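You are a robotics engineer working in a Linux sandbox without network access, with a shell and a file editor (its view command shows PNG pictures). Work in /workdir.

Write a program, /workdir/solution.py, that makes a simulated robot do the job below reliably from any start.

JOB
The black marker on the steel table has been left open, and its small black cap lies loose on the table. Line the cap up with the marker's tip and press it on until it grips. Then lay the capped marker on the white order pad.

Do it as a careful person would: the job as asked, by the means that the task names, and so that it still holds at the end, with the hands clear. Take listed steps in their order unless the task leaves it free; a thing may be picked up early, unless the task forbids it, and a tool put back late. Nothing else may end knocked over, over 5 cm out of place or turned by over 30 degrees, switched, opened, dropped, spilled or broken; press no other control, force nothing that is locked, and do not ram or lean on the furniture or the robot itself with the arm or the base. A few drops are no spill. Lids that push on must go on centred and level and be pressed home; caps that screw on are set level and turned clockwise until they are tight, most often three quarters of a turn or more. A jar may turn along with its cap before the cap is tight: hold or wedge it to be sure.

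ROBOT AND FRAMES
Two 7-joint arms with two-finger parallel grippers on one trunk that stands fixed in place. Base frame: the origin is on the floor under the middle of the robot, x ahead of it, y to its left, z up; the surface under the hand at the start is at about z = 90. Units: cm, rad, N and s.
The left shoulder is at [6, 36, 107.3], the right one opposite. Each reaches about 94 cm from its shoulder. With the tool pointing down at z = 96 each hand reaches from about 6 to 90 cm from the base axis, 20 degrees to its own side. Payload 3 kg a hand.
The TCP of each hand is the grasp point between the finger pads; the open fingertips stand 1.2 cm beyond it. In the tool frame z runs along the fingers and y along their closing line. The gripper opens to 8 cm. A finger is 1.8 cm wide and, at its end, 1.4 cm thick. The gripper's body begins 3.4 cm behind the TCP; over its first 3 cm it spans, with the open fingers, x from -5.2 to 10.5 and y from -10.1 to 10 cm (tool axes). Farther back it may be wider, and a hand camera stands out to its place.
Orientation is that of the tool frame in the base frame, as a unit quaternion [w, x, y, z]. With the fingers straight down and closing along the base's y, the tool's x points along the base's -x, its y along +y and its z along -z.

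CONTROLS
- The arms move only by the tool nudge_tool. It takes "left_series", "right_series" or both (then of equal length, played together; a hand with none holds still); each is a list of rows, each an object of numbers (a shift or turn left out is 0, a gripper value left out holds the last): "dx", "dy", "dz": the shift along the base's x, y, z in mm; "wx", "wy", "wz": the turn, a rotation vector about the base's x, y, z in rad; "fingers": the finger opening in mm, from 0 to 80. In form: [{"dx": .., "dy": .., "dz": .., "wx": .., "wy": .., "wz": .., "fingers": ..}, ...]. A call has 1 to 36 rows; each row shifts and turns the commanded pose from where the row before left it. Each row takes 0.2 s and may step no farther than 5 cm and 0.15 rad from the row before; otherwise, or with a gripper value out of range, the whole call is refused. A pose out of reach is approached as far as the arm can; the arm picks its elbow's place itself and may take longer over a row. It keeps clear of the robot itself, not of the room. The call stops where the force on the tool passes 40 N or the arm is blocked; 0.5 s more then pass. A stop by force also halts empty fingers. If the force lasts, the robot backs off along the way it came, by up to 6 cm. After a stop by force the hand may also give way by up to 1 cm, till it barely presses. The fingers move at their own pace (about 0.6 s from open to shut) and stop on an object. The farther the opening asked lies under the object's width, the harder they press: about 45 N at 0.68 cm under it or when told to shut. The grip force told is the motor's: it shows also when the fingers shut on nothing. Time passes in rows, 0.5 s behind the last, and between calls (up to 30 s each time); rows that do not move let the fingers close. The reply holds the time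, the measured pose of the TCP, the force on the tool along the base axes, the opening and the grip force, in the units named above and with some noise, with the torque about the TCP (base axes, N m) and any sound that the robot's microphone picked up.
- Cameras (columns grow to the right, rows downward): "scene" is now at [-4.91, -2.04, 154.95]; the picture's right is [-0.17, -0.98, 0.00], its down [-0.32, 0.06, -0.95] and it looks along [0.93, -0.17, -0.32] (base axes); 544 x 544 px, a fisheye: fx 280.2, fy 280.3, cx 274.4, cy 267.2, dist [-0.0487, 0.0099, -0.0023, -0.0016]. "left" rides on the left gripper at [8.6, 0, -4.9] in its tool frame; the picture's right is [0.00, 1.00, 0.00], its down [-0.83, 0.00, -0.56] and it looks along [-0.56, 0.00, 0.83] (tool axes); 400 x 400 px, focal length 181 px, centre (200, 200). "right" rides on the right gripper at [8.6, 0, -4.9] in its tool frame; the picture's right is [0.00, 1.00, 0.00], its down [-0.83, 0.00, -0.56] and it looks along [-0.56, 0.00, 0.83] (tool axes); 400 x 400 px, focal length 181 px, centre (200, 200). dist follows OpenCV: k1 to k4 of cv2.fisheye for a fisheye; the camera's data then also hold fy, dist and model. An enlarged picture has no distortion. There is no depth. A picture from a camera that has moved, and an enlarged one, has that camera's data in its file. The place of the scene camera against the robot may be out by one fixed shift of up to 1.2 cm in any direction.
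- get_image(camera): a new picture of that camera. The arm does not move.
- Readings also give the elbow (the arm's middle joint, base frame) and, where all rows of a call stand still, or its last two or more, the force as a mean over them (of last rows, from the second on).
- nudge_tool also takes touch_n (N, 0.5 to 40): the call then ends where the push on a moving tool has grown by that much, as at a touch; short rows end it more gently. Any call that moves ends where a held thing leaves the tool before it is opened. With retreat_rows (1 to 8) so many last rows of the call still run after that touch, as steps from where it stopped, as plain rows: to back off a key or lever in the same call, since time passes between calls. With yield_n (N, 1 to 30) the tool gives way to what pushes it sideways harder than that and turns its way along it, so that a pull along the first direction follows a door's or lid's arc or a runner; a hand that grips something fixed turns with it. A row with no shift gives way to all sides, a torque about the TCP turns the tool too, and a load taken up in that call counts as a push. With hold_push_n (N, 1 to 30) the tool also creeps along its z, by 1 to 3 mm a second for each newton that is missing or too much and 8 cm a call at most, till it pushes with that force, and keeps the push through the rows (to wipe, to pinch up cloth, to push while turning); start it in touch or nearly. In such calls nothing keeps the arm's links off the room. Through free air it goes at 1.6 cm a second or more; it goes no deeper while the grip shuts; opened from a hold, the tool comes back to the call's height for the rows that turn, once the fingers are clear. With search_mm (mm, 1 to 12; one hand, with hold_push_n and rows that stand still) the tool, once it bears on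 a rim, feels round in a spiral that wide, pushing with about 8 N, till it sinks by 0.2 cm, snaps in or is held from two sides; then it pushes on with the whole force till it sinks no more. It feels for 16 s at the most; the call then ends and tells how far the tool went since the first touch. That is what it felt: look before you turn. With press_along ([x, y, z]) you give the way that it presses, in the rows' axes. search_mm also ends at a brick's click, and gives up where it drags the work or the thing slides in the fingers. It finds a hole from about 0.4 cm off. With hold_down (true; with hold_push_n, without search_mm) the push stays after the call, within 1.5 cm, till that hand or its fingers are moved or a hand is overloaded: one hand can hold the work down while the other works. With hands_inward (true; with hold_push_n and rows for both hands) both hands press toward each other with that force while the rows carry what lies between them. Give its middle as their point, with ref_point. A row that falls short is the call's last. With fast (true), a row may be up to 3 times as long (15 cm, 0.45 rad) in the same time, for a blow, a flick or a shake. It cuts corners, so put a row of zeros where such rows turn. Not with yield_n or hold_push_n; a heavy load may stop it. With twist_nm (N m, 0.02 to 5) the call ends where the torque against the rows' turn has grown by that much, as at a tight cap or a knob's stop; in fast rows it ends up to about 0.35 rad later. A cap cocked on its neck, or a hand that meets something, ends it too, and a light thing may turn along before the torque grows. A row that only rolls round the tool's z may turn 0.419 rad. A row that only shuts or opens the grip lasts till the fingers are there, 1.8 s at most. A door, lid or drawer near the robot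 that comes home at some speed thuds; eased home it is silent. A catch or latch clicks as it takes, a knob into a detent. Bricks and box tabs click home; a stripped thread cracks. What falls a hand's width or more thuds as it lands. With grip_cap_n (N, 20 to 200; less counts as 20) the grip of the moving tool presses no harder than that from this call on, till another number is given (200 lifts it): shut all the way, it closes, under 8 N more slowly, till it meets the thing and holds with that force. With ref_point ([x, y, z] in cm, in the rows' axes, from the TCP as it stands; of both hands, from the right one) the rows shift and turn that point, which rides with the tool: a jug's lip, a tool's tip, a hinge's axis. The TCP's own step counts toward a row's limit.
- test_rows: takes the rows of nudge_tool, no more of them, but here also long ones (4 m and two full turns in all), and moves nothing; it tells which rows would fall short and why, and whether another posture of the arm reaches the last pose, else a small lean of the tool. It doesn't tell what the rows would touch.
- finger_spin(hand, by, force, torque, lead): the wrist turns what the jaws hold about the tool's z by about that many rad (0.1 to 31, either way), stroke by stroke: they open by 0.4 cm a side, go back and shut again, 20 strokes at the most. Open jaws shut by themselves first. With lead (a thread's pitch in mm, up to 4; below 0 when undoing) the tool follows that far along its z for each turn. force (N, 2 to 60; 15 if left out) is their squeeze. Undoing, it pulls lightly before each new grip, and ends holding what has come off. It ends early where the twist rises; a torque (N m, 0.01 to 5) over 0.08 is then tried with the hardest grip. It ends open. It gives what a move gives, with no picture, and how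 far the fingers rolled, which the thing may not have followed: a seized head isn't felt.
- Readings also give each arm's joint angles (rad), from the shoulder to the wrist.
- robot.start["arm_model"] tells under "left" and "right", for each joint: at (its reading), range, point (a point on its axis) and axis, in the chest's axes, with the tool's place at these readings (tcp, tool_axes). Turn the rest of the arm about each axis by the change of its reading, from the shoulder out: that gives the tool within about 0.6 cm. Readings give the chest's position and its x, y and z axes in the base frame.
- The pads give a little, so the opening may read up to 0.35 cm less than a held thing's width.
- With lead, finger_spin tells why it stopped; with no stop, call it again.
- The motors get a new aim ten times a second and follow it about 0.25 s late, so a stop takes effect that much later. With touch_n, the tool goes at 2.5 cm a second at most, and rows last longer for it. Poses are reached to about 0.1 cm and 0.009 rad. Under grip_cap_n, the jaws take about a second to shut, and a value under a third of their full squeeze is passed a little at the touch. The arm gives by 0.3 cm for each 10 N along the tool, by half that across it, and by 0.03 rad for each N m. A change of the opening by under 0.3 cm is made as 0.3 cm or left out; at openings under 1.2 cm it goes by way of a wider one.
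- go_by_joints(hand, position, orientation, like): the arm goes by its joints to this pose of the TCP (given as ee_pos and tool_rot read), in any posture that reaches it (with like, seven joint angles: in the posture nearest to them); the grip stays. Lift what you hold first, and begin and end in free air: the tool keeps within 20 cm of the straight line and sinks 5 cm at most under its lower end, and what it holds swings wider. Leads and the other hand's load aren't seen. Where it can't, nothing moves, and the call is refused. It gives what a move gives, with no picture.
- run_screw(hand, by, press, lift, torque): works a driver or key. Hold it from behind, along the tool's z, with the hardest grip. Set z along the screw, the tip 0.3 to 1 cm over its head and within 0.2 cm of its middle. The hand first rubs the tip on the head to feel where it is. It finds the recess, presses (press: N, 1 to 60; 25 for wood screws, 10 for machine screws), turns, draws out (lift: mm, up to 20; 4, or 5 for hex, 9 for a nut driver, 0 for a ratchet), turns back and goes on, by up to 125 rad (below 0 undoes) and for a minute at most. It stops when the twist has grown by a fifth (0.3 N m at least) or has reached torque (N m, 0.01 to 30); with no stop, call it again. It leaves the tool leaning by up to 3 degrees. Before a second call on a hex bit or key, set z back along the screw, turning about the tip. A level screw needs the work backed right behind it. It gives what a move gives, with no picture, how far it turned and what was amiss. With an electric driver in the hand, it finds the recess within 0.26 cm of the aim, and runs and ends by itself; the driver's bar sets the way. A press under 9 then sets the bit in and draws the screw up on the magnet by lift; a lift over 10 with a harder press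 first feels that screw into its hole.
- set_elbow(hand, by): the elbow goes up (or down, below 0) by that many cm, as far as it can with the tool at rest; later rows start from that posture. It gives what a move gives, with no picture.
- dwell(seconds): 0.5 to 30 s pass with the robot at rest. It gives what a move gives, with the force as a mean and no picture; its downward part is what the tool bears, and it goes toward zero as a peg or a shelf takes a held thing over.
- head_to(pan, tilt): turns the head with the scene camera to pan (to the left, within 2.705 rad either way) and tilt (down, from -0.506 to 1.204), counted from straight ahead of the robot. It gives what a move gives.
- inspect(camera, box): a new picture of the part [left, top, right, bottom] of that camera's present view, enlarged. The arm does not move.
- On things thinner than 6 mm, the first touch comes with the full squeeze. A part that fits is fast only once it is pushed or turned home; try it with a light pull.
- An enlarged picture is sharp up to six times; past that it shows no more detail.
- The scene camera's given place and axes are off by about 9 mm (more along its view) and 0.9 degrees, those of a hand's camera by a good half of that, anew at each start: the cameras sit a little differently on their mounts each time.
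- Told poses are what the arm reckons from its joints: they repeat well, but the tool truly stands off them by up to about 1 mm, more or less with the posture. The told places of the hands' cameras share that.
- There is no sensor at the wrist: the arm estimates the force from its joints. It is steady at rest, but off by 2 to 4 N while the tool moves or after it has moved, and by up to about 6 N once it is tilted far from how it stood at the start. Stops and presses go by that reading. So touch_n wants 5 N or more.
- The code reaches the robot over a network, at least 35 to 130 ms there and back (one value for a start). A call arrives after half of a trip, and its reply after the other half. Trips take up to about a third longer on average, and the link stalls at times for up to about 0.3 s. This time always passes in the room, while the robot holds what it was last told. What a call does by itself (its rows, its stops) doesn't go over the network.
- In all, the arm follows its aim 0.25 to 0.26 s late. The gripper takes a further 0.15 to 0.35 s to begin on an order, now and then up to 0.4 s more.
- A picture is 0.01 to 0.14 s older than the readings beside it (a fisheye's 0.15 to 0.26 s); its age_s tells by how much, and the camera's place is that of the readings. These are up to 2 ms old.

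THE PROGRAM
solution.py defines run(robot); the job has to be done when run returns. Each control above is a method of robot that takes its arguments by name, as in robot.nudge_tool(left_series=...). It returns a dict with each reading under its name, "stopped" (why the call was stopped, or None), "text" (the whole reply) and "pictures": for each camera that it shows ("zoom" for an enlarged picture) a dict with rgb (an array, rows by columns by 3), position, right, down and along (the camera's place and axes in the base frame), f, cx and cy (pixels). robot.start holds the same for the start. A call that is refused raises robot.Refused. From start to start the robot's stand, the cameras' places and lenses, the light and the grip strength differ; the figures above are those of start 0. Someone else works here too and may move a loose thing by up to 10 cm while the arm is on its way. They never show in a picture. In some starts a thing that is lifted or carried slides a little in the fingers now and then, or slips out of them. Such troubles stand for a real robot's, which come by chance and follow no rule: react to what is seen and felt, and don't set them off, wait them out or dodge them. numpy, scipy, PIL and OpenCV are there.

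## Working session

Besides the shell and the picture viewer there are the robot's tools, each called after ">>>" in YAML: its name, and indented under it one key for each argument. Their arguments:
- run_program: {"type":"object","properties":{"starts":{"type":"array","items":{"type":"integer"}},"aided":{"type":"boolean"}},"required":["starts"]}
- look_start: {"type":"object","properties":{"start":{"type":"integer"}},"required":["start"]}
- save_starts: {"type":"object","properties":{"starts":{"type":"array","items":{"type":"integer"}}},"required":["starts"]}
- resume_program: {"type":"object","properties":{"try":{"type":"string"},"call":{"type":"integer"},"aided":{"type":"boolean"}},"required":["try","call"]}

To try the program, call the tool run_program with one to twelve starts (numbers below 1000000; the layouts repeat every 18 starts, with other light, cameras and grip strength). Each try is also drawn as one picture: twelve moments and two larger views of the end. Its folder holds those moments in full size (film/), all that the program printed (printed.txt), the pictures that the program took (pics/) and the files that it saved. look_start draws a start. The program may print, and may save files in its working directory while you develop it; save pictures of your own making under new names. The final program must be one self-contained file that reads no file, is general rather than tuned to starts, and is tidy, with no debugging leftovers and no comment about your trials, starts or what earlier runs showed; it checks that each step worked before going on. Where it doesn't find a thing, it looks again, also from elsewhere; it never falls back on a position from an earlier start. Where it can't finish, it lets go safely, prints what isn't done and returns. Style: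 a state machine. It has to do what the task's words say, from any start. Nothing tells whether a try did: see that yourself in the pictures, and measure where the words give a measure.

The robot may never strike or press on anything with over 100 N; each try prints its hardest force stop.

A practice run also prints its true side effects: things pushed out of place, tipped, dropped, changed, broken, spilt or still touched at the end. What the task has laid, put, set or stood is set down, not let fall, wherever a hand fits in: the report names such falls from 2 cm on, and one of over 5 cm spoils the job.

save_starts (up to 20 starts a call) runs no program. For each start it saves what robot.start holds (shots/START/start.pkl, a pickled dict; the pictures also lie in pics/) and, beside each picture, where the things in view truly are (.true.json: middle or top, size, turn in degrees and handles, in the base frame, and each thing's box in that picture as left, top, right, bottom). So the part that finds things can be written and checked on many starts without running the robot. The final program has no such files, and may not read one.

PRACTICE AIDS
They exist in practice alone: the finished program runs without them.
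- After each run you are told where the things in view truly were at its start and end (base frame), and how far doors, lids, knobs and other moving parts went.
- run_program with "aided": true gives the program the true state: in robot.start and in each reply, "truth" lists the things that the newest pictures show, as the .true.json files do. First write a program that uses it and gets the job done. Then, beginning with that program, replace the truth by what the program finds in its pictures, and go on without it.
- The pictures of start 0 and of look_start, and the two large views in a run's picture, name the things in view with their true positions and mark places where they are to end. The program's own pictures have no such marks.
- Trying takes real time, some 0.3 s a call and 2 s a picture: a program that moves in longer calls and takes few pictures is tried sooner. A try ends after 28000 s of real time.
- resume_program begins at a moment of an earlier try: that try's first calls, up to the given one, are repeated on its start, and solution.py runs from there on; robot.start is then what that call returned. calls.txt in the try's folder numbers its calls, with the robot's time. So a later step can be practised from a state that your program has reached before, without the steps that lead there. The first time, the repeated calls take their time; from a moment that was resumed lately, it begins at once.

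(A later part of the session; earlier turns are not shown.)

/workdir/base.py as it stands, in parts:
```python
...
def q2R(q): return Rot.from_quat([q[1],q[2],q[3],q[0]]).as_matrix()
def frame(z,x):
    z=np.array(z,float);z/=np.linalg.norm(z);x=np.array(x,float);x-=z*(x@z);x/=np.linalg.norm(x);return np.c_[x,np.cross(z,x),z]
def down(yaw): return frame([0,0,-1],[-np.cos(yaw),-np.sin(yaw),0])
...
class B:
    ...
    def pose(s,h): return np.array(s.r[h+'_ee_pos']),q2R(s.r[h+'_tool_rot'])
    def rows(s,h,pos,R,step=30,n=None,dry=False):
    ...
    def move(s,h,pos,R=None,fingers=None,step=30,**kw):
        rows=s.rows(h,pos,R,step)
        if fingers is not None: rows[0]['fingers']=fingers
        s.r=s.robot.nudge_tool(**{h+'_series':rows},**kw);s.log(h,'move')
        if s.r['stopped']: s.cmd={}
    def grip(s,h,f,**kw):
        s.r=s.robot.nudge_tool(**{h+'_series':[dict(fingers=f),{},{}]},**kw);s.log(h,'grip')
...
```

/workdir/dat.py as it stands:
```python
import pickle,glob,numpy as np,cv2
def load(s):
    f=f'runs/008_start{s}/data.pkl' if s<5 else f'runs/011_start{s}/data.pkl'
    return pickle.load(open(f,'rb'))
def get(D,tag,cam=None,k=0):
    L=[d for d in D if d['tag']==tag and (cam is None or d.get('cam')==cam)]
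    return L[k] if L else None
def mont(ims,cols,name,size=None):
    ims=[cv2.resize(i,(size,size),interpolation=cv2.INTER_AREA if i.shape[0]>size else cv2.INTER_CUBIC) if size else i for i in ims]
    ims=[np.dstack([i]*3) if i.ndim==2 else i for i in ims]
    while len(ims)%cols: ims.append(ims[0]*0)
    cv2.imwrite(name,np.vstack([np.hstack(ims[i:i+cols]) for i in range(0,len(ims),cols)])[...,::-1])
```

View /tmp/a.png

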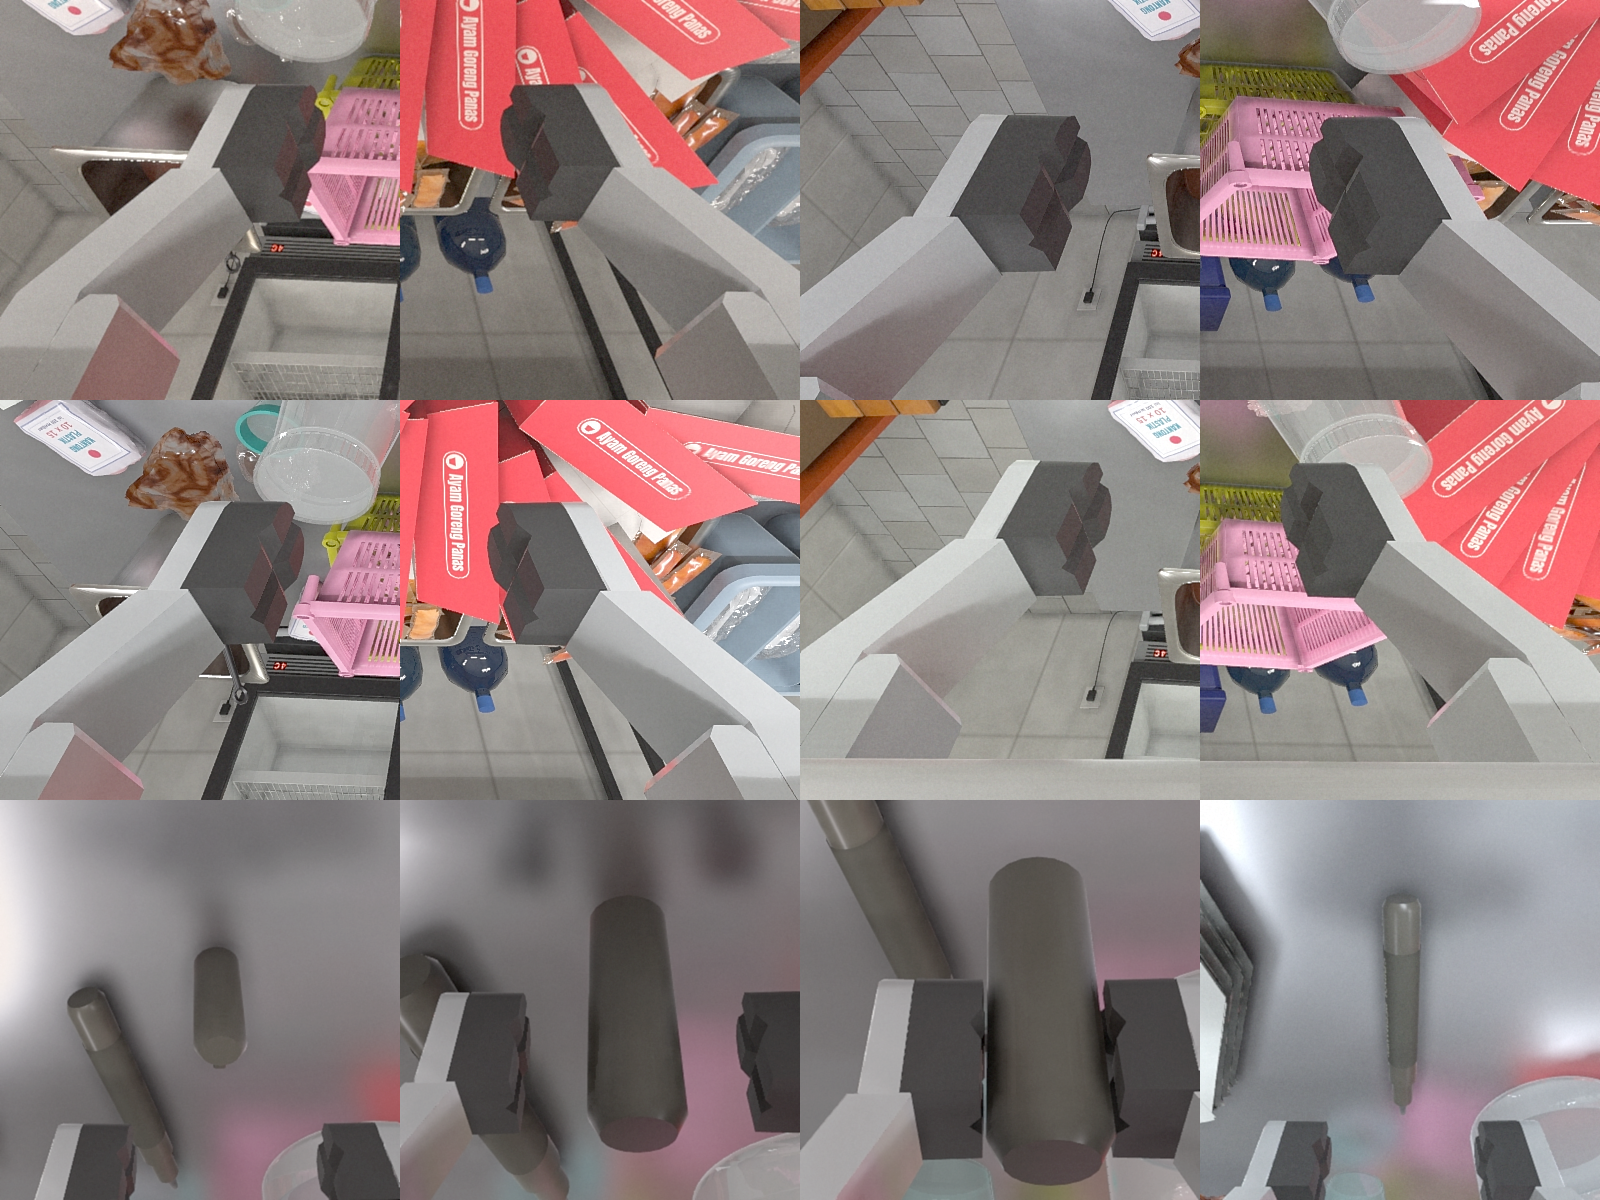

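```bash
cd /workdir; cat > meas.py <<'E'
import pickle
def run(robot):
    try: job(robot)
    except Exception as e:
        import traceback;print('EXC',traceback.format_exc()[-300:])
    pickle.dump(DATA,open('data.pkl','wb'))
DATA=[]
def job(robot):
    b=B(robot);T={}
    log0=b.log
    def log(h,tag):
        if b.r['stopped'] or b.r.get('heard'): log0(h,tag)
    b.log=log
    def keep(tag,cam,r):
        p=list(r['pictures'].values())[0]
        tr={t['name']:t for t in r['truth'] if 'size' in t};T.update(tr)
        DATA.append(dict(tag=tag,cam=cam,pic=p,truth=tr,r={k:v for k,v in b.r.items() if k not in('pictures','truth','text','arm_model')}))
    def full(tag,cam): keep(tag,cam,robot.get_image(camera=cam))
    def box(tag,cam,bx): keep(tag,cam,robot.inspect(camera=cam,box=[int(v) for v in bx]))
    def both(pl,pr,Rl=None,Rr=None):
        n=max(len(b.rows('left',pl,Rl,dry=True)),len(b.rows('right',pr,Rr,dry=True)))
        b.r=robot.nudge_tool(left_series=b.rows('left',pl,Rl,n=n)+[{}],right_series=b.rows('right',pr,Rr,n=n)+[{}])
    b.r=robot.head_to(pan=0,tilt=0.7)
    pl,pr=b.pose('left')[0],b.pose('right')[0]
    both([pl[0],pl[1],120],[pr[0],pr[1],120])
    for o in ((0,0),(4,0),(0,4),(-4,0),(0,-4)):
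        both([63+o[0],14+o[1],125],[63+o[0],-16+o[1],125],down(0),down(0))
        for h in ('left','right'): box('stereo',h,[50,10,350,310])
        if o==(0,0):
            for h in ('left','right'): box('fingerL',h,[20,230,160,370]);box('fingerR',h,[240,230,380,370])
    if abs(T['marker']['centre'][1]+14.5)>1 or robot.start['left_ee_pos'][0]<0: return
    both([55,35,125],[63,-16,125])
    tilt=Rot.from_rotvec([0,np.radians(34.2),0]).as_matrix()
    def over(X,yaw,h):
        R=Rot.from_rotvec([0,0,yaw]).as_matrix()@tilt@down(0)
        b.move('right',X+[0,0,h]-R@[8.6,0,-4.9],R,fingers=80)
    over(np.array(T['marker']['centre']),0.2,24);full('top','right');robot.dwell(seconds=3);full('top','right')
    m=np.array(T['marker']['centre']);yaw=np.radians(T['marker']['yaw']+90);d=np.array([np.cos(yaw),np.sin(yaw),0])
    for s in (-5.5,-2,2,4.5):
        over(m+s*d,yaw,21);box('tile','right',[167,167,233,233])
    b.move('right',b.pose('right')[0]+[-6,0,6])
    cap=np.array(T['marker cap']['centre'])
    b.move('right',[cap[0],cap[1],100],down(0),fingers=40);b.move('right',[cap[0],cap[1],93.3]);b.grip('right',0)
    box('capheld','right',[150,200,250,300]);box('capheld','right',[150,250,250,350])
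    b.move('right',[cap[0],cap[1],110]);b.move('right',[55,-16,114])
    b.move('left',[55,12,114],frame([0,-1,0],[-1,0,0]))
    b.move('left',[57.8,-5,112.8])
    box('capside','left',[167,167,233,233]);full('capsideF','left');full('hands','scene');box('hands','scene',[180,60,400,280])
    b.move('left',[55,20,116]);b.move('left',[55,35,125],down(0))
    b.move('right',[58,-25,104]);b.move('right',[58,-28,96]);b.grip('right',30);b.move('right',[58,-28,104])
    for lat in (0,5,7,9):
        full('bot','scene');c=np.array(T['frosted bottle']['centre'])
        b.move('right',[c[0]-14,c[1]-lat,104],fingers=30);b.move('right',[c[0]-14,c[1]-lat,93.5])
        for gap in np.arange(6,0.9,-0.5):
            b.move('right',[c[0]-5.15-gap,c[1]-lat,93.5],step=3);full('bot','scene');n=np.array(T['frosted bottle']['centre'])
            if np.linalg.norm(n-c)>0.25: break
        print('lat',lat,'gap',gap,'rel',n-b.pose('right')[0],'moved',n-c)
        b.move('right',[c[0]-14,c[1]-lat,93.5])
E
cat base.py meas.py > solution.py; python - <<'E'
import pickle
for i in range(18):
    s=pickle.load(open(f'/workdir/shots/{i}/start.pkl','rb'))
import glob,json
for i in range(18):
    t=json.load(open(glob.glob(f'/workdir/shots/{i}/pics/*scene*.true.json')[0]))
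    t=t['things'] if isinstance(t,dict) else t
    print(i,[x['centre'][:2] for x in t if x['name']=='marker'],end='; ')
E
```

```text
0 [[69.3, -14.5]]; 1 [[74.3, -9.5]]; 2 [[69.3, -9.5]]; 3 [[69.3, -14.5]]; 4 [[74.3, -9.5]]; 5 [[69.3, -9.5]]; 6 [[69.3, -14.5]]; 7 [[74.3, -9.5]]; 8 [[69.3, -9.5]]; 9 [[69.3, -14.5]]; 10 [[74.3, -9.5]]; 11 [[69.3, -9.5]]; 12 [[74.3, -9.5]]; 13 [[69.3, -9.5]]; 14 [[69.3, -9.5]]; 15 [[69.3, -9.5]]; 16 [[69.3, -9.5]]; 17 [[69.3, -9.5]]; 
```

>>> run_program:
  starts: [6,7,5,12]
  aided: true

```text
start 6: the program ran to its end; ended at 116 s after 158 calls; force stops 0; side effects: none; picture: runs/012_start6/film.png
truly, at the start (base frame, cm): marker middle [69.3, -14.5, 90.7], turned -78.0 degrees; order pad middle [65.8, 6.8, 90.7], turned -66.0 degrees; box lid middle [62.9, 28.2, 96.1], turned to 98.4 degrees (shut 98.0, open 0.0); fried-chicken box middle [65.8, 29.4, 95.9], turned -67.0 degrees; bottle cap middle [75.9, -3.3, 108.5], turned -70.0 degrees; fried-chicken box middle [81.7, 10.5, 97.9], turned -44.0 degrees; side wall panel middle [51.6, -32.9, 92.5], turned to -0.0 degrees (shut 80.0, open 0.0); side wall panel middle [51.8, -32.8, 92.5], turned to -0.0 degrees (shut 80.0, open 0.0); side wall panel middle [51.5, -33.4, 92.3], turned to 0.0 degrees (shut 80.0, open 0.0); corner tab middle [59.8, -28.5, 92.5], turned to 0.0 degrees (shut 89.0, open 0.0); fried-chicken box middle [85.9, 12.3, 99.4], turned -21.0 degrees; corner tab middle [43.5, -36.7, 92.5], turned to 0.0 degrees (shut 89.0, open 0.0); corner tab middle [43.3, -37.0, 92.5], turned to 0.0 degrees (shut 89.0, open 0.0); corner tab middle [43.7, -37.1, 92.4], turned to 0.0 degrees (shut 89.0, open 0.0); frosted bottle middle [75.9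, -3.3, 99.4], turned -70.0 degrees; corner tab middle [43.2, -37.5, 92.3], turned to 0.0 degrees (shut 89.0, open 0.0)
truly, at the end (base frame, cm): marker middle [69.3, -14.5, 90.7], turned -78.0 degrees; order pad middle [65.8, 6.8, 90.7], turned -66.0 degrees; marker cap middle [62.1, -11.0, 92.1], turned -90.0 degrees; corner tab middle [59.8, -28.5, 92.5], turned to 0.0 degrees (shut 89.0, open 0.0); corner tab middle [60.0, -28.4, 92.5], turned to -0.0 degrees (shut 89.0, open 0.0); corner tab middle [59.6, -28.9, 92.3], turned to 0.0 degrees (shut 89.0, open 0.0); corner tab middle [59.9, -29.0, 92.3], turned to -0.0 degrees (shut 89.0, open 0.0); lid side flap middle [67.8, -24.8, 92.5], turned to -0.0 degrees (shut 101.0, open 0.0); lid side flap middle [67.6, -25.1, 92.3], turned to 0.0 degrees (shut 101.0, open 0.0); lid side flap middle [68.0, -25.4, 92.3], turned to -0.0 degrees (shut 101.0, open 0.0); side wall panel middle [51.8, -32.8, 92.5], turned to -0.0 degrees (shut 80.0, open 0.0); side wall panel middle [51.6, -32.9, 92.5], turned to -0.0 degrees (shut 80.0, open 0.0); side wall panel middle [52.1, -33.1, 92.4], turned to -0.0 degrees (shut 80.0, open 0.0); frosted bottle middle [75.9, -3.3, 99.4], turned -70.0 degrees; bottle cap middle [75.9, -3.3, 108.5], turned -70.0 degrees; corner tab middle [43.5, -36.7, 92.5], turned to 0.0 degrees (shut 89.0, open 0.0)
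truly, parts that move: box lid turns from 98 (shut) to 0 (open) degrees: 98.4 at the start, 98.4 to 98.4 on the way, 98.4 at the end; side wall panel turns from 80 (shut) to 0 (open) degrees: -0 at the start, -0 to -0 on the way, -0 at the end; side wall panel turns from 80 (shut) to 0 (open) degrees: -0 at the start, -0 to -0 on the way, -0 at the end; side wall panel turns from 80 (shut) to 0 (open) degrees: 0 at the start, 0 to 0 on the way, 0 at the end; corner tab turns from 89 (shut) to 0 (open) degrees: 0 at the start, 0 to 0 on the way, 0 at the end; corner tab turns from 89 (shut) to 0 (open) degrees: 0 at the start, 0 to 0 on the way, 0 at the end; corner tab turns from 89 (shut) to 0 (open) degrees: 0 at the start, 0 to 0 on the way, 0 at the end; corner tab turns from 89 (shut) to 0 (open) degrees: 0 at the start, 0 to 0 on the way, 0 at the end
lat 0 gap 1.0 rel [13.51  1.6  -1.09] moved [0. 0. 0.]
lat 5 gap 1.0 rel [13.47  6.63 -1.06] moved [0. 0. 0.]
lat 7 gap 1.0 rel [13.47  8.63 -1.05] moved [0. 0. 0.]
lat 9 gap 1.0 rel [13.47 10.61 -1.04] moved [0. 0. 0.]

start 7: the program ran to its end; ended at 10 s after 21 calls; force stops 0; side effects: none; picture: runs/012_start7/film.png
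truly, at the start (base frame, cm): marker middle [74.3, -9.5, 90.7], turned -78.0 degrees; order pad middle [70.8, 11.8, 90.7], turned -66.0 degrees; box lid middle [67.9, 33.2, 96.1], turned to 98.4 degrees (shut 98.0, open 0.0); fried-chicken box middle [70.8, 34.4, 95.9], turned -67.0 degrees; corner tab middle [64.8, -23.5, 92.5], turned to 0.0 degrees (shut 89.0, open 0.0); corner tab middle [65.0, -23.5, 92.5], turned to -0.0 degrees (shut 89.0, open 0.0); side wall panel middle [56.8, -27.8, 92.5], turned to -0.0 degrees (shut 80.0, open 0.0); side wall panel middle [56.6, -27.9, 92.5], turned to -0.0 degrees (shut 80.0, open 0.0); lid side flap middle [72.7, -19.8, 92.5], turned to -0.0 degrees (shut 101.0, open 0.0); side wall panel middle [56.5, -28.4, 92.3], turned to 0.0 degrees (shut 80.0, open 0.0); fried-chicken box middle [86.7, 15.4, 97.9], turned -44.0 degrees; bottle cap middle [80.9, 1.7, 108.5], turned -70.0 degrees; marker cap middle [67.1, -6.0, 92.1], turned -90.0 degrees; back wall panel middle [70.4, -34.8, 92.5], turned to -0.1 degrees (shut 83.0, open 0.0); frosted bottle middle [80.9, 1.7, 99.4], turned -70.0 degrees; stiff spare blank middle [68.6, -35.8, 92.0], turned -61.0 degrees
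truly, at the end (base frame, cm): marker middle [74.3, -9.5, 90.7], turned -78.0 degrees; order pad middle [70.8, 11.8, 90.7], turned -66.0 degrees; bottle cap middle [80.9, 1.7, 108.5], turned -70.0 degrees; corner tab middle [64.8, -23.5, 92.5], turned to 0.0 degrees (shut 89.0, open 0.0); corner tab middle [65.0, -23.5, 92.5], turned to -0.0 degrees (shut 89.0, open 0.0); frosted bottle middle [80.9, 1.7, 99.4], turned -70.0 degrees; lid side flap middle [72.7, -19.8, 92.5], turned to -0.0 degrees (shut 101.0, open 0.0); side wall panel middle [56.8, -27.8, 92.5], turned to -0.0 degrees (shut 80.0, open 0.0); side wall panel middle [56.6, -27.9, 92.5], turned to -0.0 degrees (shut 80.0, open 0.0); lid side flap middle [72.6, -20.1, 92.3], turned to 0.0 degrees (shut 101.0, open 0.0); side wall panel middle [57.1, -28.1, 92.4], turned to -0.0 degrees (shut 80.0, open 0.0); side wall panel middle [56.5, -28.4, 92.3], turned to 0.0 degrees (shut 80.0, open 0.0); marker cap middle [67.1, -6.0, 92.1], turned -90.0 degrees; fried-chicken box middle [86.7, 15.4, 97.9], turned -44.0 degrees; back wall panel middle [70.4, -34.8, 92.5], turned to -0.1 degrees (shut 83.0, open 0.0); stiff spare blank middle [68.6, -36.1, 92.2], turned -62.0 degrees
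truly, parts that move: box lid turns from 98 (shut) to 0 (open) degrees: 98.4 at the start, 98.4 to 98.4 on the way, 98.4 at the end; corner tab turns from 89 (shut) to 0 (open) degrees: 0 at the start, 0 to 0 on the way, 0 at the end; corner tab turns from 89 (shut) to 0 (open) degrees: -0 at the start, -0 to -0 on the way, -0 at the end; side wall panel turns from 80 (shut) to 0 (open) degrees: -0 at the start, -0 to -0 on the way, -0 at the end; side wall panel turns from 80 (shut) to 0 (open) degrees: -0 at the start, -0 to -0 on the way, -0 at the end; lid side flap turns from 101 (shut) to 0 (open) degrees: -0 at the start, -0 to -0 on the way, -0 at the end; side wall panel turns from 80 (shut) to 0 (open) degrees: 0 at the start, 0 to 0 on the way, 0 at the end; back wall panel turns from 83 (shut) to 0 (open) degrees: -0.1 at the start, -0.1 to -0.1 on the way, -0.1 at the end

start 5: the program ran to its end; ended at 12 s after 21 calls; force stops 0; side effects: none; picture: runs/012_start5/film.png
truly, at the start (base frame, cm): marker middle [69.3, -9.5, 90.7], turned -78.0 degrees; order pad middle [65.8, 11.8, 90.7], turned -66.0 degrees; box lid middle [62.9, 33.2, 96.1], turned to 98.4 degrees (shut 98.0, open 0.0); fried-chicken box middle [65.8, 34.4, 95.9], turned -67.0 degrees; corner tab middle [59.8, -23.5, 92.5], turned to 0.0 degrees (shut 89.0, open 0.0); corner tab middle [60.0, -23.4, 92.5], turned to -0.0 degrees (shut 89.0, open 0.0); lid side flap middle [67.8, -19.8, 92.5], turned to -0.0 degrees (shut 101.0, open 0.0); lid side flap middle [67.6, -20.1, 92.3], turned to 0.0 degrees (shut 101.0, open 0.0); back wall panel middle [65.4, -34.8, 92.5], turned to -0.1 degrees (shut 83.0, open 0.0); side wall panel middle [52.1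, -28.1, 92.4], turned to -0.0 degrees (shut 80.0, open 0.0); side wall panel middle [51.8, -27.8, 92.5], turned to -0.0 degrees (shut 80.0, open 0.0); side wall panel middle [51.6, -27.9, 92.5], turned to -0.0 degrees (shut 80.0, open 0.0); stiff spare blank middle [63.6, -36.1, 92.2], turned -62.0 degrees; stiff spare blank middle [63.6, -35.8, 92.0], turned -61.0 degrees; stiff spare blank middle [63.4, -35.8, 91.9], turned -62.0 degrees; box lid middle [74.1, -30.3, 92.5], turned to 0.0 degrees (shut 97.0, open 0.0)
truly, at the end (base frame, cm): marker middle [69.3, -9.5, 90.7], turned -78.0 degrees; order pad middle [65.8, 11.8, 90.7], turned -66.0 degrees; bottle cap middle [75.9, 1.7, 108.5], turned -70.0 degrees; frosted bottle middle [75.9, 1.7, 99.4], turned -70.0 degrees; corner tab middle [59.8, -23.5, 92.5], turned to 0.0 degrees (shut 89.0, open 0.0); lid side flap middle [67.8, -19.8, 92.5], turned to -0.0 degrees (shut 101.0, open 0.0); corner tab middle [60.0, -23.4, 92.5], turned to -0.0 degrees (shut 89.0, open 0.0); corner tab middle [60.3, -23.7, 92.4], turned to -0.0 degrees (shut 89.0, open 0.0); lid side flap middle [67.6, -20.1, 92.3], turned to 0.0 degrees (shut 101.0, open 0.0); corner tab middle [59.9, -24.0, 92.3], turned to -0.0 degrees (shut 89.0, open 0.0); lid side flap middle [68.0, -20.4, 92.3], turned to -0.0 degrees (shut 101.0, open 0.0); corner tab middle [59.6, -23.9, 92.3], turned to 0.0 degrees (shut 89.0, open 0.0); fried-chicken box middle [81.7, 15.5, 97.9], turned -44.0 degrees; fried-chicken box middle [85.9, 17.3, 99.4], turned -21.0 degrees; side wall panel middle [51.8, -27.8, 92.5], turned to -0.0 degrees (shut 80.0, open 0.0); side wall panel middle [52.1, -28.1, 92.4], turned to -0.0 degrees (shut 80.0, open 0.0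)
truly, parts that move: box lid turns from 98 (shut) to 0 (open) degrees: 98.4 at the start, 98.4 to 98.4 on the way, 98.4 at the end; corner tab turns from 89 (shut) to 0 (open) degrees: 0 at the start, 0 to 0 on the way, 0 at the end; corner tab turns from 89 (shut) to 0 (open) degrees: -0 at the start, -0 to -0 on the way, -0 at the end; lid side flap turns from 101 (shut) to 0 (open) degrees: -0 at the start, -0 to -0 on the way, -0 at the end; lid side flap turns from 101 (shut) to 0 (open) degrees: 0 at the start, 0 to 0 on the way, 0 at the end; back wall panel turns from 83 (shut) to 0 (open) degrees: -0.1 at the start, -0.1 to -0.1 on the way, -0.1 at the end; side wall panel turns from 80 (shut) to 0 (open) degrees: -0 at the start, -0 to -0 on the way, -0 at the end; side wall panel turns from 80 (shut) to 0 (open) degrees: -0 at the start, -0 to -0 on the way, -0 at the end

start 12: the program ran to its end; ended at 12 s after 21 calls; force stops 0; side effects: none; picture: runs/012_start12/film.png
truly, at the start (base frame, cm): marker middle [74.3, -9.5, 90.7], turned -78.0 degrees; order pad middle [70.8, 11.8, 90.7], turned -66.0 degrees; box lid middle [67.9, 33.2, 96.1], turned to 98.4 degrees (shut 98.0, open 0.0); fried-chicken box middle [70.8, 34.4, 95.9], turned -67.0 degrees; side wall panel middle [56.6, -27.9, 92.5], turned to -0.0 degrees (shut 80.0, open 0.0); side wall panel middle [56.8, -27.8, 92.5], turned to -0.0 degrees (shut 80.0, open 0.0); side wall panel middle [56.5, -28.4, 92.3], turned to 0.0 degrees (shut 80.0, open 0.0); corner tab middle [48.5, -31.7, 92.5], turned to 0.0 degrees (shut 89.0, open 0.0); corner tab middle [48.3, -32.0, 92.5], turned to 0.0 degrees (shut 89.0, open 0.0); corner tab middle [48.7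, -32.1, 92.4], turned to 0.0 degrees (shut 89.0, open 0.0); corner tab middle [48.2, -32.5, 92.3], turned to 0.0 degrees (shut 89.0, open 0.0); corner tab middle [64.8, -23.5, 92.5], turned to 0.0 degrees (shut 89.0, open 0.0); blue-backed box blank middle [62.3, -39.0, 92.5], turned -63.0 degrees; front wall panel middle [54.1, -43.1, 92.5], turned to 0.0 degrees (shut 83.0, open 0.0); front wall panel middle [54.0, -43.5, 92.3], turned to 0.0 degrees (shut 83.0, open 0.0); stiff spare blank middle [68.4, -35.9, 91.9], turned -62.0 degrees
truly, at the end (base frame, cm): marker middle [74.3, -9.5, 90.7], turned -78.0 degrees; order pad middle [70.8, 11.8, 90.7], turned -66.0 degrees; bottle cap middle [80.9, 1.7, 108.5], turned -70.0 degrees; corner tab middle [64.8, -23.5, 92.5], turned to 0.0 degrees (shut 89.0, open 0.0); corner tab middle [65.0, -23.5, 92.5], turned to -0.0 degrees (shut 89.0, open 0.0); frosted bottle middle [80.9, 1.7, 99.4], turned -70.0 degrees; lid side flap middle [72.7, -19.8, 92.5], turned to -0.0 degrees (shut 101.0, open 0.0); side wall panel middle [56.8, -27.8, 92.5], turned to -0.0 degrees (shut 80.0, open 0.0); side wall panel middle [56.6, -27.9, 92.5], turned to -0.0 degrees (shut 80.0, open 0.0); side wall panel middle [57.1, -28.1, 92.4], turned to -0.0 degrees (shut 80.0, open 0.0); lid side flap middle [72.6, -20.1, 92.3], turned to 0.0 degrees (shut 101.0, open 0.0); side wall panel middle [56.5, -28.4, 92.3], turned to 0.0 degrees (shut 80.0, open 0.0); marker cap middle [67.1, -6.0, 92.1], turned -90.0 degrees; fried-chicken box middle [86.7, 15.4, 97.9], turned -44.0 degrees; back wall panel middle [70.4, -34.8, 92.5], turned to -0.1 degrees (shut 83.0, open 0.0); stiff spare blank middle [68.6, -36.1, 92.2], turned -62.0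 degrees
truly, parts that move: box lid turns from 98 (shut) to 0 (open) degrees: 98.4 at the start, 98.4 to 98.4 on the way, 98.4 at the end; side wall panel turns from 80 (shut) to 0 (open) degrees: -0 at the start, -0 to -0 on the way, -0 at the end; side wall panel turns from 80 (shut) to 0 (open) degrees: -0 at the start, -0 to -0 on the way, -0 at the end; side wall panel turns from 80 (shut) to 0 (open) degrees: 0 at the start, 0 to 0 on the way, 0 at the end; corner tab turns from 89 (shut) to 0 (open) degrees: 0 at the start, 0 to 0 on the way, 0 at the end; corner tab turns from 89 (shut) to 0 (open) degrees: 0 at the start, 0 to 0 on the way, 0 at the end; corner tab turns from 89 (shut) to 0 (open) degrees: 0 at the start, 0 to 0 on the way, 0 at the end; corner tab turns from 89 (shut) to 0 (open) degrees: 0 at the start, 0 to 0 on the way, 0 at the end
```

```bash
cd /workdir; python -c "
from dat import *
from base import *
D=pickle.load(open('runs/012_start6/data.pkl','rb'))
for d in D[14:30]:
    h=d['cam'] if d['cam']!='scene' else 'right'
    print(d['tag'],d['cam'],d['r']['t'],d['r'][h+'_ee_pos'],q2R(d['r'][h+'_tool_rot'])[:,2],np.array(d['r'][h+'_joint angles']),d['r'][h+'_finger_gap'])
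mont([d['pic']['rgb'] for d in D[15:27]],4,'/tmp/a.png',400)
print(D[15]['r']['stopped'])
"; sed -n 22,34p runs/012_start6/calls.txt | cut -c1-300
```

```text
top right 14.7 [69.54, -14.52, 112.83] [-0.36 -0.06 -0.93] [ 0.25  0.92  0.18  0.46 -0.08  2.13  0.24] 8.0
top right 14.7 [69.54, -14.52, 112.83] [-0.36 -0.06 -0.93] [ 0.25  0.92  0.18  0.46 -0.08  2.13  0.24] 8.0
tile right 19.7 [64.07, -15.64, 109.77] [-0.36 -0.07 -0.93] [ 0.18  0.47  0.18  1.3  -0.02  1.74  0.23] 8.0
tile right 20.7 [67.49, -15.0, 109.83] [-0.36 -0.07 -0.93] [ 0.2   0.64  0.18  1.04 -0.04  1.84  0.23] 8.0
tile right 21.7 [70.63, -14.31, 109.83] [-0.36 -0.06 -0.93] [ 0.26  0.97  0.16  0.46 -0.07  2.09  0.22] 8.0
tile right 22.5 [70.62, -14.31, 109.78] [-0.36 -0.07 -0.93] [ 0.26  0.96  0.16  0.46 -0.07  2.09  0.22] 8.0
capheld right 29.3 [54.78, -12.63, 100.29] [ 0.22  0.02 -0.98] [ 0.26 -0.02  0.2   2.34 -0.14  0.62  0.63] 0.0
capheld right 29.3 [54.78, -12.63, 100.29] [ 0.22  0.02 -0.98] [ 0.26 -0.02  0.2   2.34 -0.14  0.62  0.63] 0.0
capside left 37.6 [57.76, -4.94, 112.92] [ 0. -1.  0.] [ 0.41  0.21  0.01  2.05  1.84  1.25 -0.73] 8.0
capsideF left 37.6 [57.76, -4.94, 112.92] [ 0. -1.  0.] [ 0.41  0.21  0.01  2.05  1.84  1.25 -0.73] 8.0
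hands scene 37.6 [47.69, -17.58, 120.96] [ 0.22  0.02 -0.98] [ 0.27 -0.46  0.15  2.24 -0.01  1.15  0.47] 0.0
hands scene 37.6 [47.69, -17.58, 120.96] [ 0.22  0.02 -0.98] [ 0.27 -0.46  0.15  2.24 -0.01  1.15  0.47] 0.0
bot scene 48.8 [50.64, -29.62, 110.99] [ 0.22  0.02 -0.98] [ 0.17 -0.44 -0.02  2.48 -0.04  0.88  0.25] 3.0
bot scene 55.1 [57.38, -4.92, 100.43] [ 0.22  0.02 -0.98] [ 0.29  0.15  0.28  2.12 -0.23  0.69  0.8 ] 3.0
bot scene 56.1 [57.92, -4.88, 100.45] [ 0.22  0.02 -0.98] [ 0.29  0.16  0.28  2.1  -0.23  0.7   0.8 ] 3.0
bot scene 57.1 [58.42, -4.89, 100.46] [ 0.22  0.02 -0.98] [ 0.28  0.17  0.27  2.09 -0.23  0.7   0.79] 3.0
None
22 12.7 s nudge_tool
23 14.7 s nudge_tool
24 14.8 s get_image
25 18.3 s dwell
26 18.4 s get_image
27 19.7 s nudge_tool
28 19.8 s inspect
29 20.7 s nudge_tool
30 20.8 s inspect
31 21.7 s nudge_tool
32 21.8 s inspect
33 22.5 s nudge_tool
34 22.6 s inspect
```

View /tmp/a.png

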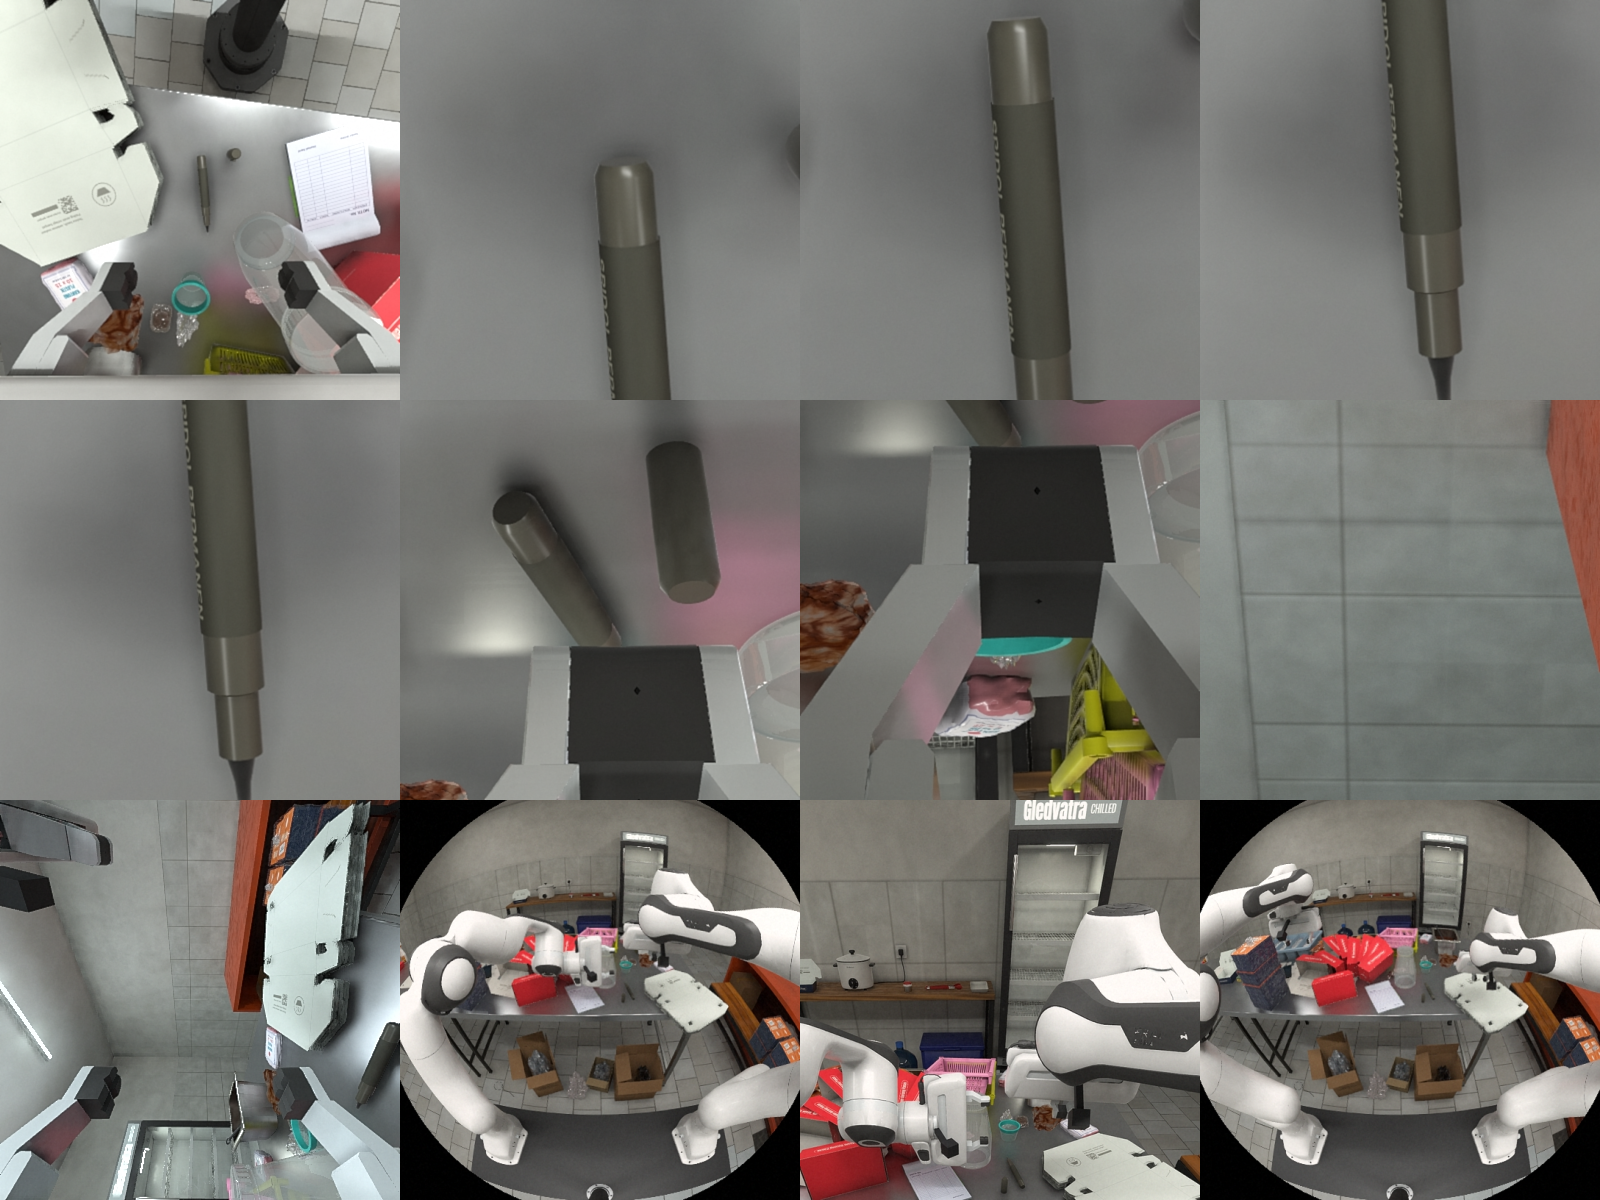

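```bash
cd /workdir; python -c "
from dat import *
from base import *
D=pickle.load(open('runs/012_start6/data.pkl','rb'))
def back(p,uv,P,R,axis,val):
    o=R.T@(p['position']-P);d=R.T@(np.array(p['along'])+np.array(p['right'])*(uv[0]-p['cx'])/p['f']+np.array(p['down'])*(uv[1]-p['cy'])/p['f'])
    return o+d*(val-o[axis])/d[axis]
d=D[21];print(d['tag']);P=np.array(d['r']['right_ee_pos']);R=q2R(d['r']['right_tool_rot'])
for uv in ((133,47),(172,47),(299,47),(335,47),(168,163),(315,162),(180,164),(303,163),(123,164),(359,163)): print(uv,back(d['pic'],uv,P,R,0,0.9))
for uv in ((182,238),(294,238)): print(uv,back(d['pic'],uv,P,R,0,-0.9))
im=cv2.resize((255*(d['pic']['rgb']/255.)**0.6).astype('uint8'),None,fx=2,fy=2,interpolation=cv2.INTER_CUBIC)
e=get(load(7),'fingerL','left');im2=cv2.resize((255*(e['pic']['rgb'][50:300,100:350]/255.)**0.6).astype('uint8'),(800,800),interpolation=cv2.INTER_CUBIC)
mont([im,im2],2,'/tmp/a.png')
"
```

```text
capheld
(133, 47) [ 0.9  -0.82  0.82]
(172, 47) [ 0.9  -0.34  0.82]
(299, 47) [0.9  1.25 0.82]
(335, 47) [0.9  1.7  0.82]
(168, 163) [ 0.9  -0.33 -0.66]
(315, 162) [ 0.9   1.26 -0.65]
(180, 164) [ 0.9  -0.2  -0.67]
(303, 163) [ 0.9   1.13 -0.66]
(123, 164) [ 0.9  -0.82 -0.67]
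(359, 163) [ 0.9   1.73 -0.66]
(182, 238) [-0.9 -0.2 -0.6]
(294, 238) [-0.9   1.17 -0.6 ]
```

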